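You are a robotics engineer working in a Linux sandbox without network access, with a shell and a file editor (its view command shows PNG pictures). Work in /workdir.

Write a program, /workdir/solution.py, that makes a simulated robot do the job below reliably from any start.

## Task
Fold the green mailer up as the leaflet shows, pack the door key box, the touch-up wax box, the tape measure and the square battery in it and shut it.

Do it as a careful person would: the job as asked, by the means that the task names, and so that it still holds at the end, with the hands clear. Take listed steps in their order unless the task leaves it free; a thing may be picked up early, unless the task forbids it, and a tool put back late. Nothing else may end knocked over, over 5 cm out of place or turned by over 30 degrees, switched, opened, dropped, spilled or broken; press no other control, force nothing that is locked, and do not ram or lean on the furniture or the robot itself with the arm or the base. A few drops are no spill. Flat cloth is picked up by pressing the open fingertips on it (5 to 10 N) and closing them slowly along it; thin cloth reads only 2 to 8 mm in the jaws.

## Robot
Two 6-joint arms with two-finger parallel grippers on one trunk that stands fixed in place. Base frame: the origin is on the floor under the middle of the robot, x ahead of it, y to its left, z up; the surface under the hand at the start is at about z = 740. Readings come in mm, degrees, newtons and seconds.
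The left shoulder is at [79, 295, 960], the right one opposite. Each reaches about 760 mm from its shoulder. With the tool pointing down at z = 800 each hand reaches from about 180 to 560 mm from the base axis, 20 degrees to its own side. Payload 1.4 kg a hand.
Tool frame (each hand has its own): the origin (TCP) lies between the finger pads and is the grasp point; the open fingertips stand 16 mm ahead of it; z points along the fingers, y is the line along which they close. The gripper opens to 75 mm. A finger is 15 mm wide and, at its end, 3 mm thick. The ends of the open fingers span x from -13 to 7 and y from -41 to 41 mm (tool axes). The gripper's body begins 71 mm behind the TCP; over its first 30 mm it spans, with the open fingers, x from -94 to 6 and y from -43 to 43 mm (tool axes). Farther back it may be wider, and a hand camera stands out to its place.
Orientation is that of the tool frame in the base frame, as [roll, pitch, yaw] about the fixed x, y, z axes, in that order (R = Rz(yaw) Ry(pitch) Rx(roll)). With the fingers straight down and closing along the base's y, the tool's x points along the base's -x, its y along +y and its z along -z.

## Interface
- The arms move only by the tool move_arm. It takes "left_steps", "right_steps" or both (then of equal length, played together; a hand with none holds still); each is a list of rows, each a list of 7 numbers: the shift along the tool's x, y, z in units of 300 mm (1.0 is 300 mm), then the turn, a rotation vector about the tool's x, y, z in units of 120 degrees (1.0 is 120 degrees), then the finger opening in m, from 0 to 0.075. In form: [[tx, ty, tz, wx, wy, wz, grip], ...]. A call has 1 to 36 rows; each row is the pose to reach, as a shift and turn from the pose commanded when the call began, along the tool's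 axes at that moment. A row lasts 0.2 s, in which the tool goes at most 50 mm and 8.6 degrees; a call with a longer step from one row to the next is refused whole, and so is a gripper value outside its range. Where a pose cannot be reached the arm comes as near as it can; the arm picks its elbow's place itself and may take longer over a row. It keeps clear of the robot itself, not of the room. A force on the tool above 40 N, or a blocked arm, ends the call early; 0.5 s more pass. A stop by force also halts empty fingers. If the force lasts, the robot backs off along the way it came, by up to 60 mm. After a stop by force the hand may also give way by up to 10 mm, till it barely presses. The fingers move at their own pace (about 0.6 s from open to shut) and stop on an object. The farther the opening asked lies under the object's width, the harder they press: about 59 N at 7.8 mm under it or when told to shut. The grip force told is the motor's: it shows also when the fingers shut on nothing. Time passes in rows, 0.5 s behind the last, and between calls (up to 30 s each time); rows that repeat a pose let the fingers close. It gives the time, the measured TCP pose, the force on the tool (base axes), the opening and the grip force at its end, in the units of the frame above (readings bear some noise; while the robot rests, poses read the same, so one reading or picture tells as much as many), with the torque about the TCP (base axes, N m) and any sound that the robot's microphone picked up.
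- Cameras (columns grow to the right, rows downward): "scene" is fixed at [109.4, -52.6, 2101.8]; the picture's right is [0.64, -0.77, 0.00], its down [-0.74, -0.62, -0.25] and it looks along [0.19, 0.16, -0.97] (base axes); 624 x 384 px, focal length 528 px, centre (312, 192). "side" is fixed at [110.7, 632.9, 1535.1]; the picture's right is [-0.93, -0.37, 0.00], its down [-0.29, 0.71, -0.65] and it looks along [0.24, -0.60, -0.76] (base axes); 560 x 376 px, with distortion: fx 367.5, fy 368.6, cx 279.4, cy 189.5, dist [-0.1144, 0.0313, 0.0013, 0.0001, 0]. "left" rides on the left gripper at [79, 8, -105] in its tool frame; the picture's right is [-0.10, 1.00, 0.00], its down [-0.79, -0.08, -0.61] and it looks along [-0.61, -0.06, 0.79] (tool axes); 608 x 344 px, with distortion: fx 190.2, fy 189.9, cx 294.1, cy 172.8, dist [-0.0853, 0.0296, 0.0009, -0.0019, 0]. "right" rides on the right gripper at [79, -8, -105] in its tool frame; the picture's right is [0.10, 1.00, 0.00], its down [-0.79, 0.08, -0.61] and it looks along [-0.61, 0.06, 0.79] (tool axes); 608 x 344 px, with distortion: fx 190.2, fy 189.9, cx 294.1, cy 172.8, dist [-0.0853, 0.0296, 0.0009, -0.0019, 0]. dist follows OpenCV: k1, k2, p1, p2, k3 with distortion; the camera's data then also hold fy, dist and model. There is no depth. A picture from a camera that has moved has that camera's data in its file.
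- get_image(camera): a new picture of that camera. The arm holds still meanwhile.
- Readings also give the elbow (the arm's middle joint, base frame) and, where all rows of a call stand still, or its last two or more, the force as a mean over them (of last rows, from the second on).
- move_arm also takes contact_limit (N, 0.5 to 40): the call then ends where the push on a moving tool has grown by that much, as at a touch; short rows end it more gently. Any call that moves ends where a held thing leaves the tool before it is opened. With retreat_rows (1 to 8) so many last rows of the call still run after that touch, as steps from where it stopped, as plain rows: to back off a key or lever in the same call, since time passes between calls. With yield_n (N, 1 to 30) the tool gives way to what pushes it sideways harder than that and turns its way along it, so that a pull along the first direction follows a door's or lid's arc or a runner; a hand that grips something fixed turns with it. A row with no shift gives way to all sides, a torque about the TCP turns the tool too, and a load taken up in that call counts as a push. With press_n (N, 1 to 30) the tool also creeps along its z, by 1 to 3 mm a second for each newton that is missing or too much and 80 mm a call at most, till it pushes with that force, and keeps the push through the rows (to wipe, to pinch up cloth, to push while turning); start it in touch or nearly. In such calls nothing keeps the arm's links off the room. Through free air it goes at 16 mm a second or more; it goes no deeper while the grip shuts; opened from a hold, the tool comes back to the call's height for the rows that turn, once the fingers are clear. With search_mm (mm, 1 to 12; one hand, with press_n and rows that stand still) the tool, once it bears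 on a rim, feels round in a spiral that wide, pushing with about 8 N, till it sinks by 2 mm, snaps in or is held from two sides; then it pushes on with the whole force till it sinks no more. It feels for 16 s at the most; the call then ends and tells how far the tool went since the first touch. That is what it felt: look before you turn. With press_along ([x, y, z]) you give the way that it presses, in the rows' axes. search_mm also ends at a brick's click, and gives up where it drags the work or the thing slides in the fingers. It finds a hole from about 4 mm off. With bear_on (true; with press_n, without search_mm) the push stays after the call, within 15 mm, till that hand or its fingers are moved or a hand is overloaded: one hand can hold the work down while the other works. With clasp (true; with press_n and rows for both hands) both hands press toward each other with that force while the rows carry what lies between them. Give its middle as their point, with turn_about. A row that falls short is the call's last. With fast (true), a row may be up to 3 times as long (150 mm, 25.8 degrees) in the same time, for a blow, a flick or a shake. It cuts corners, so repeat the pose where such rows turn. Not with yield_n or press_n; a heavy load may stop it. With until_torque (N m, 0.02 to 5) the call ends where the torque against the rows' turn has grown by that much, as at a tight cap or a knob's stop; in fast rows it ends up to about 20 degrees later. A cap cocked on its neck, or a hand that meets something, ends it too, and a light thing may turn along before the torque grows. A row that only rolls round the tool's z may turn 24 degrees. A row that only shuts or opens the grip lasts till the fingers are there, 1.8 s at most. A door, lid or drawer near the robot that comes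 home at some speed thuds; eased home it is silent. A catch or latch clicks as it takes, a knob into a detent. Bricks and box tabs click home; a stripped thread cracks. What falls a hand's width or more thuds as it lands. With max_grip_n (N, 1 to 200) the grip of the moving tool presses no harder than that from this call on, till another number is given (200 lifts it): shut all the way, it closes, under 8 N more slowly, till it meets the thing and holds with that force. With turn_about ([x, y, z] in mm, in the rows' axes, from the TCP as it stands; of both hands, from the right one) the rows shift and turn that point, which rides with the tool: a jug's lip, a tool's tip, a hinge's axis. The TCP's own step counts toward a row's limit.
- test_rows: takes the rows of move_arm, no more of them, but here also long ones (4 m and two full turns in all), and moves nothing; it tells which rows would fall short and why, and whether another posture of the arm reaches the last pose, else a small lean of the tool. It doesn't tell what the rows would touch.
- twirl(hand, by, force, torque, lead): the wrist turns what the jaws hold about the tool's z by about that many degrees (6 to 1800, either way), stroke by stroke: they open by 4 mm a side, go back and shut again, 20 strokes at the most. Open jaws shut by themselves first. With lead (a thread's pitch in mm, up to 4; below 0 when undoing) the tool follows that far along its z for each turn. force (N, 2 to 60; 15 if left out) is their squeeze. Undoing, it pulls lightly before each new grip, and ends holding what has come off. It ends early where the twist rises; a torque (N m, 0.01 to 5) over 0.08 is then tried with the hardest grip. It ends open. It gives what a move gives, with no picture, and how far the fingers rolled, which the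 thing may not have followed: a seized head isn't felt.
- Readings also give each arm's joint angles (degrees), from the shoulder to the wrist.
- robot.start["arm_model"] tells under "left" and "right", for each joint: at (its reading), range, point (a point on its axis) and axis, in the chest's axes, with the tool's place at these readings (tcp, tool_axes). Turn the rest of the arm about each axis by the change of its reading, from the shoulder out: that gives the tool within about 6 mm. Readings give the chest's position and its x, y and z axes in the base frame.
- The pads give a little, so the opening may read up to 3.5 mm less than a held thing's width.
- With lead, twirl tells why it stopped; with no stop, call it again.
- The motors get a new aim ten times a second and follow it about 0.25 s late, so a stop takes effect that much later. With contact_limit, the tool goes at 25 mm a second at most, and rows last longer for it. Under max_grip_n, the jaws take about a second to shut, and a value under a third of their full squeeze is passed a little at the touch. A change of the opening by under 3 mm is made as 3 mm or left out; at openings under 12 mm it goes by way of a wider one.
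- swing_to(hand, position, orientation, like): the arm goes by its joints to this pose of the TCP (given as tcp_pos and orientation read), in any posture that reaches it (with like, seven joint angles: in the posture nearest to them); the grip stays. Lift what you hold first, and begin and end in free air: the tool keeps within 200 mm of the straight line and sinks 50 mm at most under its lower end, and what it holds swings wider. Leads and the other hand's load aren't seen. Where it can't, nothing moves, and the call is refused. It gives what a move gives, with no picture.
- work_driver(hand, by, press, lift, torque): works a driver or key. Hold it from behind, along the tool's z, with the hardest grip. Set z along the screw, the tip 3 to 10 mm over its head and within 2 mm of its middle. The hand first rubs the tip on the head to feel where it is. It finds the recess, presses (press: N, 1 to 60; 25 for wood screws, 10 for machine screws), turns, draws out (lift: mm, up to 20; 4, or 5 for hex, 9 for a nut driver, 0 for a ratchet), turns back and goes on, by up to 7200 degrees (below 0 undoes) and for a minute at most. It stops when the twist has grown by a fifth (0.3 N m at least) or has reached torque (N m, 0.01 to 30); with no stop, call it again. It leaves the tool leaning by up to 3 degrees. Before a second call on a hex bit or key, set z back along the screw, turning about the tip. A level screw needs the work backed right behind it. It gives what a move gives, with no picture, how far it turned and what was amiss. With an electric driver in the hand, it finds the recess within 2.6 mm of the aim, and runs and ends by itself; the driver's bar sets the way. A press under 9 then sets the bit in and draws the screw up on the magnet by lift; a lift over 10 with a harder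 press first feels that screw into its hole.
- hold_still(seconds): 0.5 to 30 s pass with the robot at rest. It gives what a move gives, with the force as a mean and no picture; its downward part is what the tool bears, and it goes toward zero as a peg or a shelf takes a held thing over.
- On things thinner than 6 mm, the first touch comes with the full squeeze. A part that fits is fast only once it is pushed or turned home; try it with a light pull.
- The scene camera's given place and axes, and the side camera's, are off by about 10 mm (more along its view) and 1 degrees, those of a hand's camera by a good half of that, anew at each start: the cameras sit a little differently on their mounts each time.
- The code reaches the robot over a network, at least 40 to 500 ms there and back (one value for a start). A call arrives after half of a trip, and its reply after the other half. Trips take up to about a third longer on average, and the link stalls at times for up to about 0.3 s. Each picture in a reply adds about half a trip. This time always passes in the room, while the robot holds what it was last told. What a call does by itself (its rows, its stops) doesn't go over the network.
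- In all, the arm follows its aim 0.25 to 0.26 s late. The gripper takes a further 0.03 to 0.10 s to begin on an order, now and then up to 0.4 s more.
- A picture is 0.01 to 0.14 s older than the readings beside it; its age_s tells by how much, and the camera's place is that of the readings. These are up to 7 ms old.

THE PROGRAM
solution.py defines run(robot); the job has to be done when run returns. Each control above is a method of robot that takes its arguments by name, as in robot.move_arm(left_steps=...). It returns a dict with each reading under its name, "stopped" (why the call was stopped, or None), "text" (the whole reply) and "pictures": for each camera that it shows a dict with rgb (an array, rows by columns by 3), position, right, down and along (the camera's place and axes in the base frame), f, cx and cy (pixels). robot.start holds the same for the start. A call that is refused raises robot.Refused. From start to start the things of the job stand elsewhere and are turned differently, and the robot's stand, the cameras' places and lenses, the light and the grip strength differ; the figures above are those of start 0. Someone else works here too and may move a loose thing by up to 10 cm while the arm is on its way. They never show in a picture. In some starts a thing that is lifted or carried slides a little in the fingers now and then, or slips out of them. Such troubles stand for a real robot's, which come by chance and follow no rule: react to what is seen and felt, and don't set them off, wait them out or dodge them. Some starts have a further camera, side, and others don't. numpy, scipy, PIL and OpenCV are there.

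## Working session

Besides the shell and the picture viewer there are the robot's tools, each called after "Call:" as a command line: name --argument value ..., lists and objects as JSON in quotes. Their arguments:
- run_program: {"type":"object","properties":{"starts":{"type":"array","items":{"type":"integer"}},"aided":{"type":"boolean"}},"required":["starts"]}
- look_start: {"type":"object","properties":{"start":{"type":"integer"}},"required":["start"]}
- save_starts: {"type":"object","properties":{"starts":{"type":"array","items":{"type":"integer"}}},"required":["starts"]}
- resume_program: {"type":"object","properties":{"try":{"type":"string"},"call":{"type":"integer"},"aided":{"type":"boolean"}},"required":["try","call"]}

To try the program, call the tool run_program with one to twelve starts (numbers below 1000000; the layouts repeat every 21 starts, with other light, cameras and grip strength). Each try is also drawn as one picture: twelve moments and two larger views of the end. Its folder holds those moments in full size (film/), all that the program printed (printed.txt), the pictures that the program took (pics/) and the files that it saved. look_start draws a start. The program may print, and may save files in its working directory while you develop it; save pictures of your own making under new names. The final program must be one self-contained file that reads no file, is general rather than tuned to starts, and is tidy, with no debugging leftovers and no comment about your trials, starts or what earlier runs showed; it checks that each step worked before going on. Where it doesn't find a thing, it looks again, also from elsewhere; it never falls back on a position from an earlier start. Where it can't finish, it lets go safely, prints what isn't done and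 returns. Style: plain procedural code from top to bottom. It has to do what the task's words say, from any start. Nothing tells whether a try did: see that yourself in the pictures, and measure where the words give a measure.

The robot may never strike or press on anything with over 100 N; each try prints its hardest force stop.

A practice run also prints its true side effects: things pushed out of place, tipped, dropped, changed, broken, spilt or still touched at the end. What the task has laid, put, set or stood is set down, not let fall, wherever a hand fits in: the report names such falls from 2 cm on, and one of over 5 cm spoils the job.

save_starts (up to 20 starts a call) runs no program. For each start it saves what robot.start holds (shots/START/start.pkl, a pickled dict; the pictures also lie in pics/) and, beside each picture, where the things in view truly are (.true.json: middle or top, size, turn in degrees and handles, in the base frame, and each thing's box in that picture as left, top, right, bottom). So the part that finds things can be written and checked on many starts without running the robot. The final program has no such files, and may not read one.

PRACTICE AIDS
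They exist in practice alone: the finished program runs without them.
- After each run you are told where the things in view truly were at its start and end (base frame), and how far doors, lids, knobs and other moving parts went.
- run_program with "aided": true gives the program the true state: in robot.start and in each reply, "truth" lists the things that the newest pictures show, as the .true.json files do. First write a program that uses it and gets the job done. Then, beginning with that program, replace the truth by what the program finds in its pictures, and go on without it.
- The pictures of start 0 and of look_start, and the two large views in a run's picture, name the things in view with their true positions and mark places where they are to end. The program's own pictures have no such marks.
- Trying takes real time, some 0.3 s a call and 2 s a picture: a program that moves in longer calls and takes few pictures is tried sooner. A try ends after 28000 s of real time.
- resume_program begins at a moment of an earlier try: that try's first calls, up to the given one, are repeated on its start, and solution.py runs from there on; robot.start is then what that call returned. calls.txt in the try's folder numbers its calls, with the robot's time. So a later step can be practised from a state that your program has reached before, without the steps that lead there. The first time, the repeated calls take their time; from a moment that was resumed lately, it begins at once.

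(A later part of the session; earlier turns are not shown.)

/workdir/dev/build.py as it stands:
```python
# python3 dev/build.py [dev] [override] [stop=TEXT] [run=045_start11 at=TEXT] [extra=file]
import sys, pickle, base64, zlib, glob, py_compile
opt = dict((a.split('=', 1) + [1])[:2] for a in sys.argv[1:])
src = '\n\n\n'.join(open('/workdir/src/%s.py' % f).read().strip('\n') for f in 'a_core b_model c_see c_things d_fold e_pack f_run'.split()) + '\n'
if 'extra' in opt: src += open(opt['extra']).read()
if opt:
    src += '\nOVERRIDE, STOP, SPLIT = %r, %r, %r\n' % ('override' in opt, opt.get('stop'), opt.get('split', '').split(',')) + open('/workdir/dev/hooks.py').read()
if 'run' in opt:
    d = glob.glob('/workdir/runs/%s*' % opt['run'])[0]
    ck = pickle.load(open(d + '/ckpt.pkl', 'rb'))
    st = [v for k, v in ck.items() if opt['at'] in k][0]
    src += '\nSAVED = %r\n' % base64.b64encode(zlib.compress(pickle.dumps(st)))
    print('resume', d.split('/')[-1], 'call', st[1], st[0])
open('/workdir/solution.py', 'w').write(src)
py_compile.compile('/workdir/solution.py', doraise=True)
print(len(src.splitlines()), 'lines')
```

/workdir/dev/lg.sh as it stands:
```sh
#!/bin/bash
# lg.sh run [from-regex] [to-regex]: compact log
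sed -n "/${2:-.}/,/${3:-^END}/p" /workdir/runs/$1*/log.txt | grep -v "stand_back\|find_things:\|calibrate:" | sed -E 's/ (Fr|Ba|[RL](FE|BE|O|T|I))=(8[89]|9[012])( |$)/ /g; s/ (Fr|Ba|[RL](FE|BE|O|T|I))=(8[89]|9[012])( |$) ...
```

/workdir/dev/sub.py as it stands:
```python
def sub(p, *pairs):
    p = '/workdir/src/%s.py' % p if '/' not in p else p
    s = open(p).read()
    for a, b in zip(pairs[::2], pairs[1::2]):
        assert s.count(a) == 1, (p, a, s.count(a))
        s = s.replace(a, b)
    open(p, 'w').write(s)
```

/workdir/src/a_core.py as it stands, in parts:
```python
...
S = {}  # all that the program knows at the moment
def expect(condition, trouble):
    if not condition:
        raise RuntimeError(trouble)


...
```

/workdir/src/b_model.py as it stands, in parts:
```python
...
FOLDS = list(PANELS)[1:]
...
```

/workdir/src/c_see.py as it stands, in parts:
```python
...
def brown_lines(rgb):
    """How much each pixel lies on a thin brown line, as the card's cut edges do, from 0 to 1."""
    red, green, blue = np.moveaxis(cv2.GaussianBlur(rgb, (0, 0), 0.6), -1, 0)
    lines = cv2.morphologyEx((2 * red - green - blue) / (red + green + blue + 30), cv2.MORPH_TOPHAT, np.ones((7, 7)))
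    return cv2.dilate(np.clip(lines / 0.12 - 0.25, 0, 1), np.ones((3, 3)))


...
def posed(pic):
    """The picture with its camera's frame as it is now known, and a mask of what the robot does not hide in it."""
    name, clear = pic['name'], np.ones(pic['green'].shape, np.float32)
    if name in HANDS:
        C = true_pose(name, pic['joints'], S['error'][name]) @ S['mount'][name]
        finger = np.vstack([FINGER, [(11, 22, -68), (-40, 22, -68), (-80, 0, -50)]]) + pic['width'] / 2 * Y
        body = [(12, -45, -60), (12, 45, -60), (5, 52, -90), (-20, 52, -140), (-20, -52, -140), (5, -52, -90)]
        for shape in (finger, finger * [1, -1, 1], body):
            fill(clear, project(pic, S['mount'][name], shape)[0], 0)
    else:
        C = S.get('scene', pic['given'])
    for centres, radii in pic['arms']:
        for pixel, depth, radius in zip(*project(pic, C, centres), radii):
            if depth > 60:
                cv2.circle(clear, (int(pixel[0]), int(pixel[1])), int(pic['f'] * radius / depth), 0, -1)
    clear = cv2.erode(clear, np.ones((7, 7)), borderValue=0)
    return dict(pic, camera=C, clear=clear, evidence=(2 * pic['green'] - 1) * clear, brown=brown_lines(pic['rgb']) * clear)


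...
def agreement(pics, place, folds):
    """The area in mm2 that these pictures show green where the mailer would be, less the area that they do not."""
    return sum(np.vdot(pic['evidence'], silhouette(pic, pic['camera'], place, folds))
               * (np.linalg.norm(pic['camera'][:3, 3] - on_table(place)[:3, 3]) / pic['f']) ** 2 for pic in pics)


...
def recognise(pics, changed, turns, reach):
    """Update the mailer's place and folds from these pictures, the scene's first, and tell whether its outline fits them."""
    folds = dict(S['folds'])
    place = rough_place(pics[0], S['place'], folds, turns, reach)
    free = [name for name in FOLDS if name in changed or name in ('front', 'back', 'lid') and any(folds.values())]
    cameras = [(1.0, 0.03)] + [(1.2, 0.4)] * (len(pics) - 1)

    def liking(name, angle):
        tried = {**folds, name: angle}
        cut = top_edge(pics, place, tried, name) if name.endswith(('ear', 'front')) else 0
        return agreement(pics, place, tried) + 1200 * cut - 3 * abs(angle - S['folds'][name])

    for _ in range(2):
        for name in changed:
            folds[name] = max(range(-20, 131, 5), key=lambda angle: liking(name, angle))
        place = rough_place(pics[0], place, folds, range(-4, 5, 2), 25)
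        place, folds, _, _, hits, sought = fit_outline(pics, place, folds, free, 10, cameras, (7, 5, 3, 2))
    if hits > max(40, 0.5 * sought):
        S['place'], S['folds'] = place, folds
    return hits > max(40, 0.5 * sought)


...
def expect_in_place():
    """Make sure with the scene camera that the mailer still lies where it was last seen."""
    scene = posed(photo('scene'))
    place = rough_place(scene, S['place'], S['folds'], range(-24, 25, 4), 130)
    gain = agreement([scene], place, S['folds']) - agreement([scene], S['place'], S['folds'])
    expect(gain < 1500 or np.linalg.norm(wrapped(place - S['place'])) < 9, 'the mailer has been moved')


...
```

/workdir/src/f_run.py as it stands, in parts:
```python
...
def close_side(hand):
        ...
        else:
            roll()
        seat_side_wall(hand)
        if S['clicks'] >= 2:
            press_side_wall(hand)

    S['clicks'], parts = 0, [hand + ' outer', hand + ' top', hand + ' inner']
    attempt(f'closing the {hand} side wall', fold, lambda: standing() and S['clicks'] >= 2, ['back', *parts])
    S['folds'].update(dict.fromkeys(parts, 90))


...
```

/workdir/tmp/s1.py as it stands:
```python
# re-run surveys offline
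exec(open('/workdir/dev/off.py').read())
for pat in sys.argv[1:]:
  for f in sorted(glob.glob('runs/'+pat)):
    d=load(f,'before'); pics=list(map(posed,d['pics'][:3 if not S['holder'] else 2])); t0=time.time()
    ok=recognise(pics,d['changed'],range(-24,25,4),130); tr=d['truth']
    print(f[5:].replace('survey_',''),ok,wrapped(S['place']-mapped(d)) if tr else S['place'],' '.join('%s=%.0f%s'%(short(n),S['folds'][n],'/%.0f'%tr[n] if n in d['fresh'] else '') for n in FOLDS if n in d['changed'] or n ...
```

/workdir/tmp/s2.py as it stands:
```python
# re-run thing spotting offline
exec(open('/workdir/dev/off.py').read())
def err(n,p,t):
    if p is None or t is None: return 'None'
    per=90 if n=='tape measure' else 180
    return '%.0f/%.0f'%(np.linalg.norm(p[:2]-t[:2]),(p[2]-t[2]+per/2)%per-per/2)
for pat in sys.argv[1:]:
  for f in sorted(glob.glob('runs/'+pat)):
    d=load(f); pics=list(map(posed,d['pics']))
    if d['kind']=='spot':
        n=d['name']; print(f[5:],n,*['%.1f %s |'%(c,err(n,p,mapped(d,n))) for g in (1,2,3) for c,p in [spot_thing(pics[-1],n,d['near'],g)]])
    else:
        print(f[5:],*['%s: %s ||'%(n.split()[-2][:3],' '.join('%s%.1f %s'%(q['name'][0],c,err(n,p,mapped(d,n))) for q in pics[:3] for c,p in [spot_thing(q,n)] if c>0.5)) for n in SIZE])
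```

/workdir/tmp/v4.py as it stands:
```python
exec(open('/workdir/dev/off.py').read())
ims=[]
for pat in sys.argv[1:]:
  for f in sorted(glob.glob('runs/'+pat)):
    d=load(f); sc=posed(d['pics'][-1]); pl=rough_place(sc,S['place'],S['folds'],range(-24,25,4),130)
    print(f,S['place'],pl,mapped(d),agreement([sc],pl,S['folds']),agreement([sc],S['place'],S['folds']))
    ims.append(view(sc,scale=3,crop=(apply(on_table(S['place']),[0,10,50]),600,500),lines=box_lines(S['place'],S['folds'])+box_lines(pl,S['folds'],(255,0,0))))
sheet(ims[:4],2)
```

View /workdir/tmp/m.png

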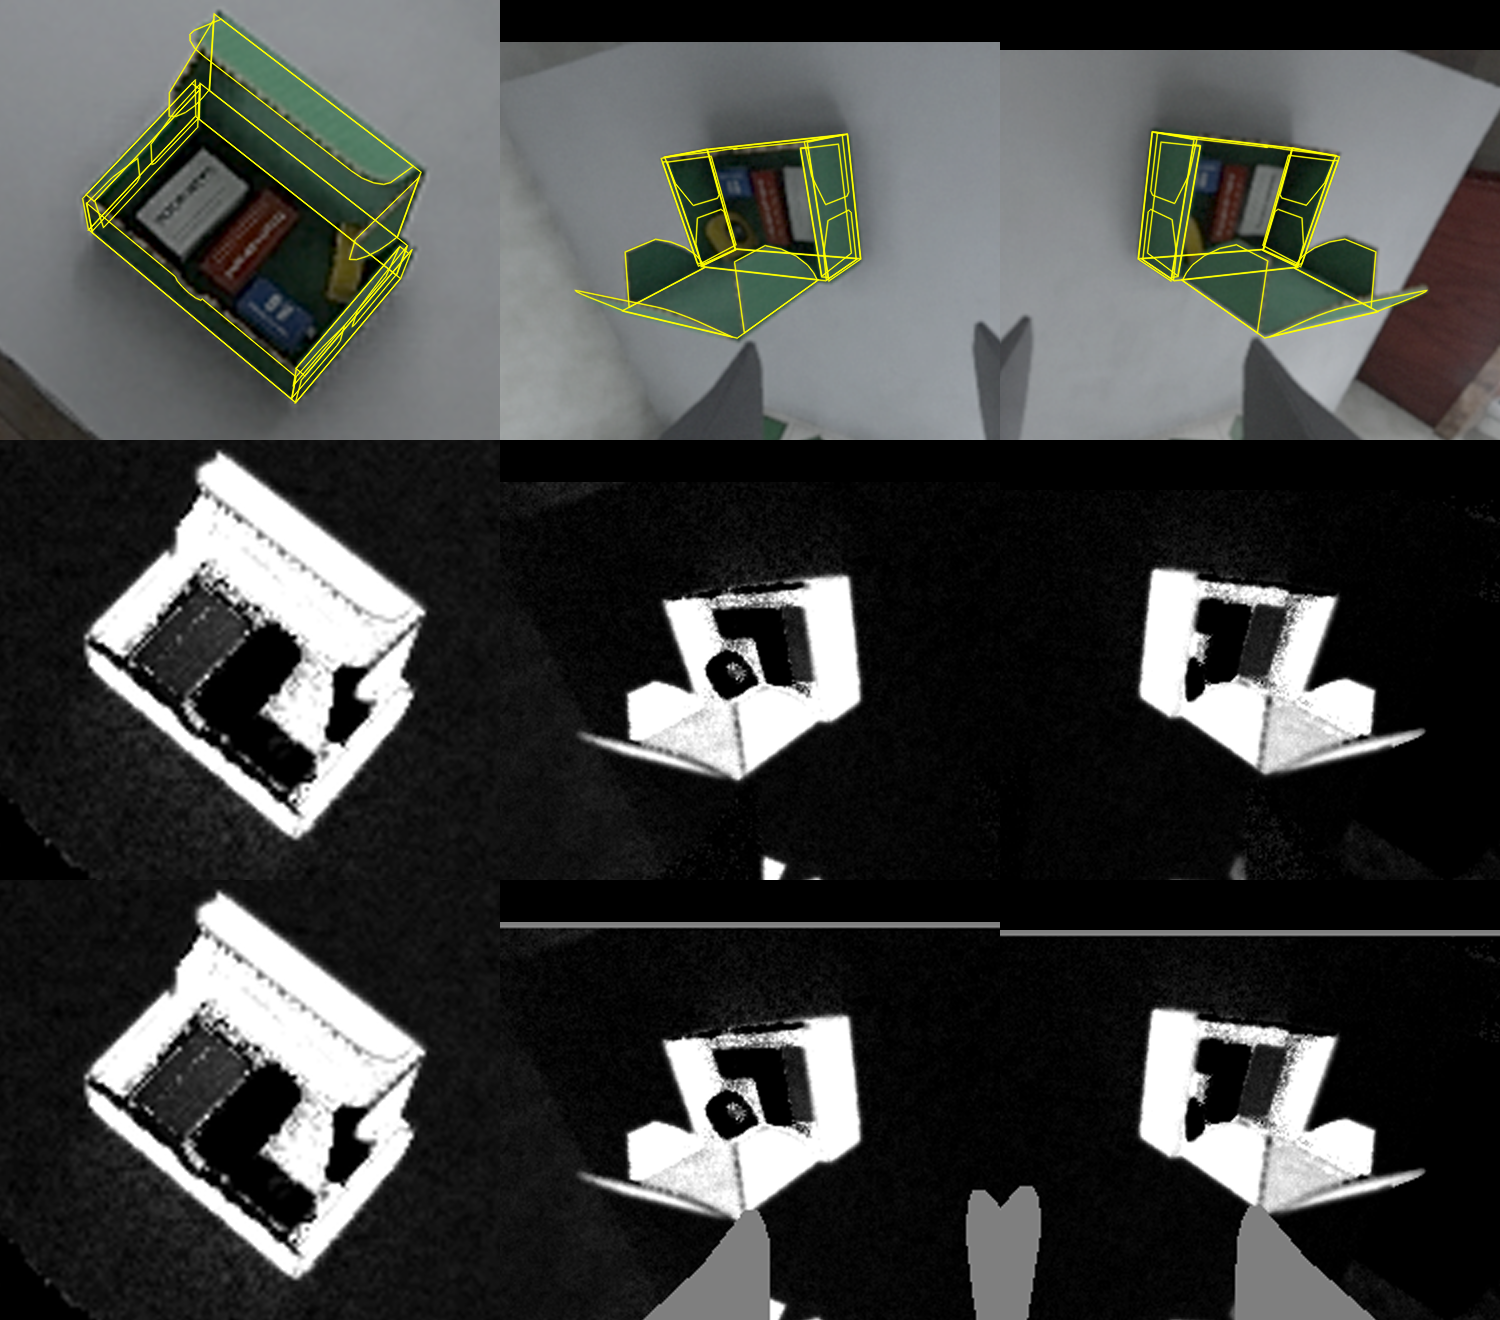

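```bash
cd /workdir; python3 - <<'EOF'
exec(open('dev/sub.py').read())
sub('c_see', '''    return dict(pic, camera=C, clear=clear, evidence=(2 * pic['green'] - 1) * clear, brown=brown_lines(pic['rgb']) * clear)
''', '''    tint = cv2.blur(pic['rgb'] + 4, (3, 3))
    tint /= tint.sum(-1, keepdims=True)
    grey = np.linalg.norm(tint - np.median(tint, (0, 1)), axis=-1) < 0.1
    evidence = pic['green'] - grey * (1 - pic['green'])
    return dict(pic, camera=C, clear=clear, evidence=evidence * clear, brown=brown_lines(pic['rgb']) * clear)
''',
'''    """The picture with its camera's frame as it is now known, and a mask of what the robot does not hide in it."""''',
'''    """The picture with its camera's frame as now known, a mask of what the robot does not hide, and what speaks for card."""''',
'''    free = [name for name in FOLDS if name in changed or name in ('front', 'back', 'lid') and any(folds.values())]
''', '''    loose = [] if not folds['back'] else ['lid'] if folds['left outer'] > 80 else ['front', 'back', 'lid']
    free = [name for name in FOLDS if name in (*changed, *loose)]
''',
'''    gain = agreement([scene], place, S['folds']) - agreement([scene], S['place'], S['folds'])
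    expect(gain < 1500 or''', '''    gain = agreement([scene], place, S['folds']) - max(0, agreement([scene], S['place'], S['folds']))
    expect(gain < 2000 or''',
'''    """The area in mm2 that these pictures show green where the mailer would be, less the area that they do not."""''',
'''    """The area in mm2 that these pictures show green where the mailer would be, less the area that they show grey."""''')
sub('f_run', '''    S['folds'].update(dict.fromkeys(parts, 90))
''', '''    S['folds'].update(dict.fromkeys(['front', 'back', hand + ' front ear', hand + ' back ear', *parts], 90))
''')
EOF
sed -i "s/^    ok=recognise/    if S['folds']['left outer']>80: S['folds'].update({n:90 for n in FOLDS if n.split()[-1] not in ('lid','tuck','wing')})\n    ok=recognise/" tmp/s1.py
python3 tmp/v4.py '046*/check*'; python3 tmp/s1.py '046*/survey*' '045_start11/survey_0[23]*'
```

```text
runs/046_start11/check_0413.pkl [387.6   4.6 -91.5] [393.5   6.2 -91.5] [391.2   4.1 -90.8] 12896.562203808562 11396.22424441696
runs/046_start11/check_0441.pkl [386.5   1.2 -90.2] [392.   -1.  -90.2] [390.2   0.1 -89.8] 2222.9649248427554 1509.4884752039122
runs/046_start11/check_0448.pkl [386.9   0.3 -90.2] [392.5  -1.8 -90.2] [390.2   0.1 -89.8] 2115.7879002288373 1660.286871031409
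runs/046_start11/check_0455.pkl [387.3   0.6 -90.2] [392.8  -1.6 -90.2] [390.2   0.1 -89.8] 2371.4058563168755 1924.3075155372035
046_start11/0403.pkl True [ 0.4 -1.4  0.5] Fr=90/90 Ba=90/89 Li=-3/-1 LW=103 1.0
046_start11/0410.pkl True [-2.9 -0.1 -0.6] Fr=90 Ba=90 Li=-2 1.3
046_start11/0419.pkl True [-0.8  0.4 -0.7] Fr=90/90 Ba=90/89 Li=-2/-1 0.5
046_start11/0431.pkl True [-0.2  1.1 -0.2] Fr=90/90 Ba=90/89 Li=-2/-1 RW=90 0.9
046_start11/0438.pkl True [-3.8  0.5 -0.4] Fr=90 Ba=90 Li=-2 0.9
046_start11/0445.pkl True [-3.5 -0.2 -0.3] Fr=90 Ba=90 Li=-2 Tu=46/49 1.7
046_start11/0452.pkl True [-3.6  0.1 -0.4] Fr=90 Ba=90 Li=-2 Tu=46/49 1.5
046_start11/0459.pkl True [-3.4  0.  -0.4] Fr=90 Ba=90 Li=-2 Tu=46/49 1.5
045_start11/0211.pkl True [ 0.2 -0.6  0.6] Fr=87/89 Ba=87/88 Li=2/-0 RO=90 RT=100 RI=87/102 1.3
045_start11/0218.pkl True [-1.9  0.5  0.2] Fr=90 Ba=89 Li=-1 1.0
045_start11/0226.pkl True [-0.2 -1.7 -0.2] Fr=86/90 Ba=87/88 Li=2/-0 0.6
045_start11/0253.pkl True [-0.4 -1.4 -0.2] Fr=90/90 Ba=87/89 Li=4/-0 LO=89 LT=89 LI=90 1.3
045_start11/0260.pkl True [ 0.6 -0.4 -0.1] Fr=90 Ba=90 Li=0/0 0.9
045_start11/0278.pkl True [ 0.3 -0.6 -0.2] Fr=90 Ba=90 Li=0 0.9
045_start11/0312.pkl True [ 0.6 -0.7 -0.4] Fr=90 Ba=90 Li=0/0 0.8
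045_start11/0330.pkl True [-0.1 -0.6 -0.2] Fr=90 Ba=90 Li=0/0 1.0
045_start11/0352.pkl True [ 1.5 -0.4 -0.5] Fr=90 Ba=90 Li=-1 1.0
045_start11/0370.pkl True [ 1.2 -0.4 -0.4] Fr=90 Ba=90 Li=-1 1.0
045_start11/0378.pkl True [ 0.4 -1.4  0.3] Fr=90/91 Ba=90/90 Li=-1/-1 0.6
045_start11/0389.pkl True [ 0.3 -0.7 -0.5] Fr=90/91 Ba=90/90 Li=1/1 Tu=48 0.9
045_start11/0397.pkl True [ 0.4 -0.8  0.4] Fr=90/90 Ba=90/89 Li=-3/-1 LW=27 0.7
```

```bash
cd /workdir; python3 dev/build.py dev run=046_start11 at="shutting"
```

```text
resume 046_start11 call 431 shutting the lid
1686 lines
```

Call:
resume_program --try "046_start11" --call 431 --aided true

```text
start 11: the program ran to its end; ended at 1229 s after 105 calls; force stops 0; side effects: none; picture: runs/047_start11/film.png
truly, at the start (base frame, mm): green mailer middle [469.0, 137.0, 741.0], turned 179.0 degrees; door key box middle [395.0, 387.0, 748.0], turned 0.0 degrees; green mailer inside top [469.0, 133.0, 743.0], turned 179.0 degrees; touch-up wax box middle [521.0, 399.0, 748.0], turned 165.0 degrees; tape measure middle [532.0, -152.0, 748.0], turned 99.0 degrees; square battery middle [340.0, -327.0, 748.0], turned -6.0 degrees; green mailer right front ear middle [362.0, 221.0, 741.0], turned to -0.0 degrees (shut 90.0, open 0.0); green mailer right inner wall middle [287.0, 140.0, 741.0], turned to 0.0 degrees (shut 90.0, open 0.0); green mailer right wall top middle [319.0, 140.0, 741.0], turned to 0.0 degrees (shut 90.0, open 0.0); green mailer right outer wall middle [351.0, 139.0, 741.0], turned to 0.0 degrees (shut 90.0, open 0.0); green mailer front wall middle [471.0, 219.0, 741.0], turned to -0.0 degrees (shut 90.0, open 0.0); green mailer right back ear middle [358.0, 57.0,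 741.0], turned to 0.0 degrees (shut 90.0, open 0.0); green mailer back wall middle [467.0, 53.0, 741.0], turned to 0.0 degrees (shut 90.0, open 0.0); green mailer left front ear middle [579.0, 216.0, 741.0], turned to -0.0 degrees (shut 90.0, open 0.0); green mailer right lid wing middle [367.0, -26.0, 742.0], turned to -0.0 degrees (shut 90.0, open 0.0); green mailer left outer wall middle [586.0, 134.0, 741.0], turned to -0.0 degrees (shut 90.0, open 0.0)
truly, at the end (base frame, mm): green mailer middle [396.0, 9.0, 741.0], turned -80.0 degrees; door key box middle [392.0, 55.0, 751.0], turned 7.0 degrees; green mailer inside top [400.0, 10.0, 743.0], turned -80.0 degrees; touch-up wax box middle [403.0, 7.0, 751.0], turned -168.0 degrees; tape measure middle [436.0, -38.0, 765.0], turned 64.0 degrees; square battery middle [384.0, -45.0, 751.0], turned -80.0 degrees; green mailer left lid wing middle [381.0, 82.0, 813.0], turned to 97.5 degrees (shut 90.0, open 0.0); green mailer left wall top middle [381.0, 93.0, 800.0], turned to 88.3 degrees (shut 90.0, open 0.0); green mailer right lid wing middle [407.0, -67.0, 813.0], turned to 88.9 degrees (shut 90.0, open 0.0); green mailer right wall top middle [410.0, -75.0, 800.0], turned to 88.5 degrees (shut 90.0, open 0.0); green mailer left outer wall middle [381.0, 97.0, 771.0], turned to 89.5 degrees (shut 90.0, open 0.0); green mailer left inner wall middle [382.0, 89.0, 771.0], turned to 91.0 degrees (shut 90.0, open 0.0); green mailer tuck flap middle [346.0, 1.0, 878.0], turned to -8.3 degrees (shut 90.0, open 0.0); green mailer right outer wall middle [411.0, -78.0, 771.0], turned to 89.5 degrees (shut 90.0, open 0.0); green mailer right inner wall middle [410.0, -71.0, 771.0], turned to 90.8 degrees (shut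 90.0, open 0.0); green mailer lid middle [406.0, 11.0, 830.0], turned to 53.7 degrees (shut 90.0, open 0.0)
truly, parts that move: green mailer right front ear turns from 90 (shut) to 0 (open) degrees: -0 at the start, -0 to 89.5 on the way, 89.5 at the end; green mailer right inner wall turns from 90 (shut) to 0 (open) degrees: 0 at the start, 0 to 90.8 on the way, 90.8 at the end; green mailer right wall top turns from 90 (shut) to 0 (open) degrees: 0 at the start, 0 to 91.9 on the way, 88.5 at the end; green mailer right outer wall turns from 90 (shut) to 0 (open) degrees: 0 at the start, 0 to 89.6 on the way, 89.5 at the end; green mailer front wall turns from 90 (shut) to 0 (open) degrees: -0 at the start, -0 to 91.1 on the way, 89.7 at the end; green mailer right back ear turns from 90 (shut) to 0 (open) degrees: 0 at the start, 0 to 0 on the way, 0 at the end; green mailer back wall turns from 90 (shut) to 0 (open) degrees: 0 at the start, 0 to 91.3 on the way, 91.2 at the end; green mailer left front ear turns from 90 (shut) to 0 (open) degrees: -0 at the start, -0 to 89.5 on the way, 89.5 at the end
Not done: shutting the lid failed. The mailer is not packed and shut.
```

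```bash
cd /workdir
dev/lg.sh 047 | grep -v "take_front\|release\|slide\|let_go" | head -60
```

```text
ATTEMPT shutting the lid call 433 t1019
SURVEY 440 (386,1,-90) err [-3.9  0.8  0.6] Tu=45/49 RFE=83 LFE=80 LBE=80 RW=91/98 LW=103/98 RO=93/90 LO=90/90 RT=83/92 LT=75/88 RI=88/88 LI=94/91 cpu 1.0
441 t1036 shut_lid:4 r(155,22,224) w60 F(0,6,2) box(390,0,-91) Tu=49 RW=98 LW=98 LT=88 
442 t1039 shut_lid:5 r(3,53,219) w60 F(5,-6,-2) box(390,0,-91) Tu=49 RW=98 LW=98 RI=88
444 t1041 shut_lid:7 r(7,52,205) w60 F(-2,3,1) box(390,0,-91) Tu=49 RW=98 LW=98 RI=88
445 t1042 shut_lid:9 r(10,43,181) w60 F(-1,-1,2) box(390,0,-91) Tu=49 RW=98 LW=98 RI=88
446 t1044 shut_lid:9 r(14,38,165) w57 F(-1,0,4) box(390,0,-91) Tu=49 RW=98 LW=98 RI=88
447 t1046 shut_lid:9 r(13,52,162) w51 F(4,-4,5) box(390,0,-91) Li=-5 Tu=49 RW=98 LW=98 RI=88
448 t1048 shut_lid:9 r(12,58,163) w39 F(4,-6,5) box(390,0,-91) Li=-6 Tu=49 RW=98 LW=98 RI=88
449 t1050 shut_lid:9 r(11,42,144) w31 F(0,1,4) box(389,1,-91) Tu=36 RW=98 LW=98 RI=88
450 t1052 shut_lid:9 r(12,40,141) w28 F(-3,8,5) box(387,2,-92) Tu=33 RW=98 LW=98 RI=88
451 t1054 shut_lid:9 r(10,23,138) w28 F(-3,7,5) box(385,2,-91) Li=10 Tu=33 RW=98 LW=98 RI=88
452 t1055 shut_lid:9 r(9,8,130) w29 F(-1,3,6) box(384,2,-91) Li=21 Tu=33 RW=98 LW=98 RI=88
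453 t1057 shut_lid:9 r(9,-5,120) w29 F(1,2,8) box(384,2,-91) Li=33 Tu=34 RW=98 LW=98 RI=88
454 t1059 shut_lid:9 r(3,-9,107) w29 F(2,-1,11) box(392,8,-90) Li=45 Tu=31 RW=98 LW=98 RI=88
455 t1060 shut_lid:9 r(1,-12,96) w30 F(2,-2,12) box(397,10,-90) Li=54 Tu=28 RW=98 LW=98 RI=88
456 t1063 shut_lid:11 r(-2,-16,94) w42 F(1,-1,5) box(397,11,-90) Li=55 Tu=7 RW=97 LW=98 RI=88
457 t1065 shut_lid:11 r(-2,-23,95) w54 F(4,-4,10) box(397,11,-90) Li=55 RW=96 LW=98 RI=88
458 t1067 shut_lid:11 r(-3,-25,95) w65 F(5,-3,12) box(397,11,-90) Li=56 Tu=-8 RW=96 LW=98 RI=88
459 t1069 shut_lid:11 r(-9,-18,86) w65 F(2,-1,20) box(397,11,-90) Li=56 Tu=-15 RW=95 LW=98 RI=88
460 t1073 shut_lid:12 r(-9,-18,85) w65 F(3,-1,17) box(397,11,-90) Li=56 Tu=-16 RW=94 LW=98 RI=88
461 t1078 shut_lid:13 r(5,-51,117) w67 F(0,1,-4) box(351,0,-92) Li=35 RW=94 LW=98 RI=88
SURVEY 465 (351,-2,-91) err [ 0.5  0.  -0.1] Li=26 RFE=83/90 LFE=80 LBE=80 RW=91/94 LW=103/98 RO=93/90 LO=90/90 RT=83/91 LT=75/88 RI=88/88 LI=94/91 cpu 1.8
SURVEY 474 (388,-2,-88) err [2.2 0.9 1.6] Fr=90/90 Ba=89/88 Li=32/33 RFE=83 LFE=80/90 LBE=80 RW=91/99 LW=103 RO=93/90 RT=83/91 LT=75 RI=88/88 LI=94/91 cpu 0.6
SURVEY 481 (399,-4,-83) err [ 0.3 -0.9 -0. ] Li=30/29 RFE=83 LFE=80 LBE=80 RW=91/98 LW=103/98 RO=93/90 LO=90/90 RT=83/91 LT=75/88 RI=88/88 LI=94/91 cpu 1.1
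482 t1121 shut_lid:4 r(156,-43,202) w60 F(2,5,2) box(399,-3,-83) Li=29 RW=98 LW=98 LT=88 
483 t1123 shut_lid:5 r(5,-14,193) w60 F(3,-4,-1) box(399,-3,-83) Li=29 RW=98 LW=98 RI=88
485 t1125 shut_lid:7 r(7,-13,177) w60 F(-1,-1,1) box(399,-3,-83) Li=29 RW=98 LW=98 RI=88
486 t1127 shut_lid:9 r(8,-12,159) w60 F(0,-1,1) box(399,-3,-83) Li=29 RW=98 LW=98 RI=88
487 t1128 shut_lid:9 r(15,-8,140) w57 F(2,-5,-1) box(399,-3,-83) Li=29 RW=98 LW=98 RI=88
488 t1130 shut_lid:9 r(15,6,135) w53 F(3,-6,0) box(399,-3,-83) Li=29 RW=98 LW=98 RI=88
489 t1132 shut_lid:9 r(13,10,136) w41 F(3,-6,1) box(399,-3,-83) Li=28 RW=98 LW=98 RI=88
490 t1133 shut_lid:9 r(12,11,135) w32 F(3,-6,5) box(399,-3,-83) Li=30 RW=98 LW=98 RI=88
491 t1134 shut_lid:9 r(11,8,129) w29 F(3,-7,2) box(406,0,-81) Li=34 RW=98 LW=98 RI=88
492 t1137 shut_lid:9 r(8,-3,120) w29 F(2,-1,4) box(407,0,-82) Li=42 Tu=-10 RW=98 LW=98 RI=88
493 t1138 shut_lid:9 r(9,-10,112) w27 F(-2,5,1) box(408,0,-82) Li=49 Tu=-18 RW=98 LW=98 RI=88
494 t1141 shut_lid:9 r(8,-17,102) w27 F(-1,4,4) box(407,0,-82) Li=55 Tu=-9 RW=97 LW=98 RI=88
495 t1142 shut_lid:9 r(6,-17,98) w27 F(1,-2,9) box(409,1,-83) Li=56 Tu=6 RW=96 LW=98 RI=88
496 t1144 shut_lid:9 r(2,-12,94) w27 F(3,-2,11) box(413,6,-82) Li=57 Tu=18 RW=93 LW=98 RI=88
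497 t1146 shut_lid:11 r(-2,-14,95) w43 F(3,-2,5) box(418,10,-82) Li=57 Tu=3 RW=93 LW=98 RI=88
498 t1148 shut_lid:11 r(-2,-19,94) w56 F(3,-2,7) box(418,10,-82) Li=57 RW=92 LW=98 RI=88
499 t1150 shut_lid:11 r(-3,-20,93) w66 F(2,-3,10) box(418,10,-82) Li=58 Tu=-5 RW=92 LW=98 RI=88
500 t1152 shut_lid:11 r(-7,-9,81) w67 F(2,1,14) box(418,10,-82) Li=59 Tu=-15 RW=89 LW=98 RI=89
501 t1156 shut_lid:12 r(-5,-22,66) w67 F(-1,3,9) box(413,6,-82) Li=79 Tu=-51 RW=88 LW=98 RI=89
503 t1160 shut_lid:13 r(7,-50,118) w66 F(1,1,-3) box(389,-1,-84) Li=50 Tu=-8 RW=89 LW=98 RI=89
SURVEY 511 (389,-2,-83) err [ 0.7 -0.1  0.1] Li=43/41 Tu=-11/-8 RFE=83 LFE=80 LBE=80 RW=91/89 LW=103/98 RO=93/90 LO=90/90 RT=83/90 LT=75/88 RI=88/89 LI=94/91 cpu 1.8
512 t1183 shut_lid:4 r(157,-66,183) w60 F(1,4,2) box(388,-2,-83) Li=41 Tu=-8 RW=89 LW=98 LT=88 
513 t1185 shut_lid:5 r(5,-34,178) w60 F(4,-3,-1) box(388,-2,-83) Li=41 Tu=-8 RW=89 LW=98 RI=89
515 t1187 shut_lid:7 r(7,-34,160) w60 F(0,-1,3) box(388,-2,-83) Li=41 Tu=-8 RW=89 LW=98 RI=89
516 t1188 shut_lid:9 r(9,-30,145) w60 F(2,-4,0) box(388,-2,-83) Li=41 Tu=-8 RW=89 LW=98 RI=89
517 t1190 shut_lid:9 r(14,-18,132) w57 F(3,-4,-1) box(388,-2,-83) Li=41 Tu=-8 RW=89 LW=98 RI=89
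518 t1192 shut_lid:9 r(14,-3,129) w53 F(3,-6,-1) box(388,-2,-83) Li=41 Tu=-8 RW=89 LW=98 RI=89
519 t1193 shut_lid:9 r(12,2,129) w41 F(2,-4,2) box(389,-2,-83) Li=42 Tu=-8 RW=89 LW=98 RI=89
520 t1195 shut_lid:9 r(9,0,122) w32 F(2,-6,2) box(394,1,-82) Li=45 Tu=-6 RW=89 LW=98 RI=89
521 t1196 shut_lid:9 r(10,-3,115) w29 F(3,-6,0) box(398,3,-82) Li=47 Tu=-5 RW=89 LW=98 RI=89
522 t1199 shut_lid:9 r(8,-11,109) w28 F(1,-1,3) box(398,3,-82) Li=52 Tu=-12 RW=89 LW=98 RI=89
523 t1200 shut_lid:9 r(8,-13,106) w28 F(-2,3,3) box(398,3,-82) Li=54 Tu=-15 RW=89 LW=98 RI=89
524 t1201 shut_lid:9 r(9,-21,97) w28 F(-2,5,-1) box(397,2,-82) Li=61 Tu=-17 RW=89 LW=98 RI=89
525 t1203 shut_lid:9 r(10,-27,82) w28 F(1,0,5) box(396,2,-82) Li=70 Tu=-17 RW=88 LW=98 RI=89
526 t1205 shut_lid:9 r(8,-28,70) w28 F(2,-1,7) box(397,2,-82) Li=77 Tu=-20 RW=89 LW=98 RI=89
```

View /workdir/runs/047_start11/film.png

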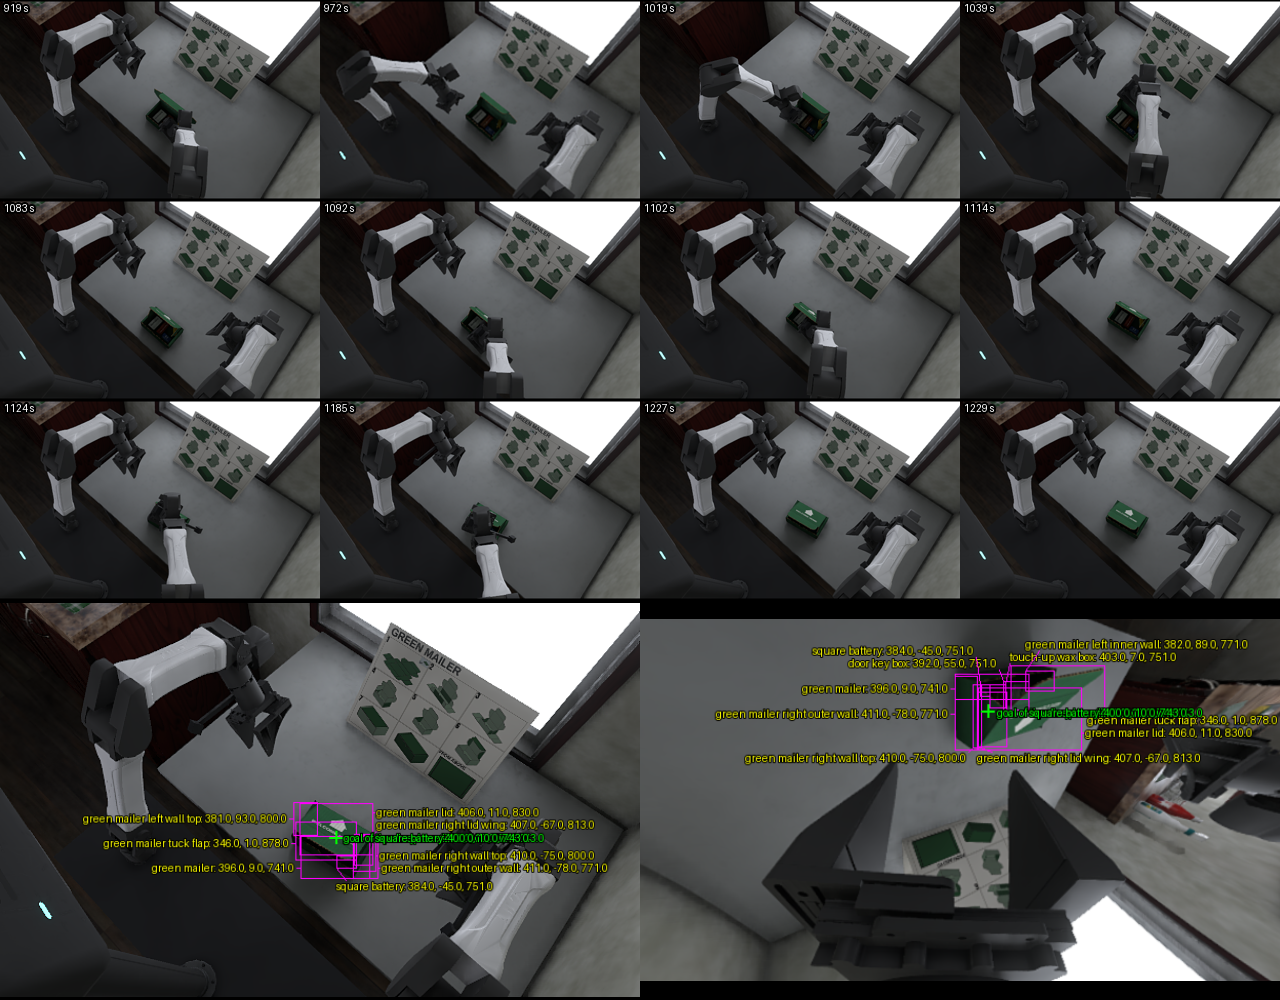

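```bash
cd /workdir; wc -l src/*
```

```text
  299 src/a_core.py
   85 src/b_model.py
  336 src/c_see.py
  103 src/c_things.py
  365 src/d_fold.py
  156 src/e_pack.py
  192 src/f_run.py
 1536 total
```

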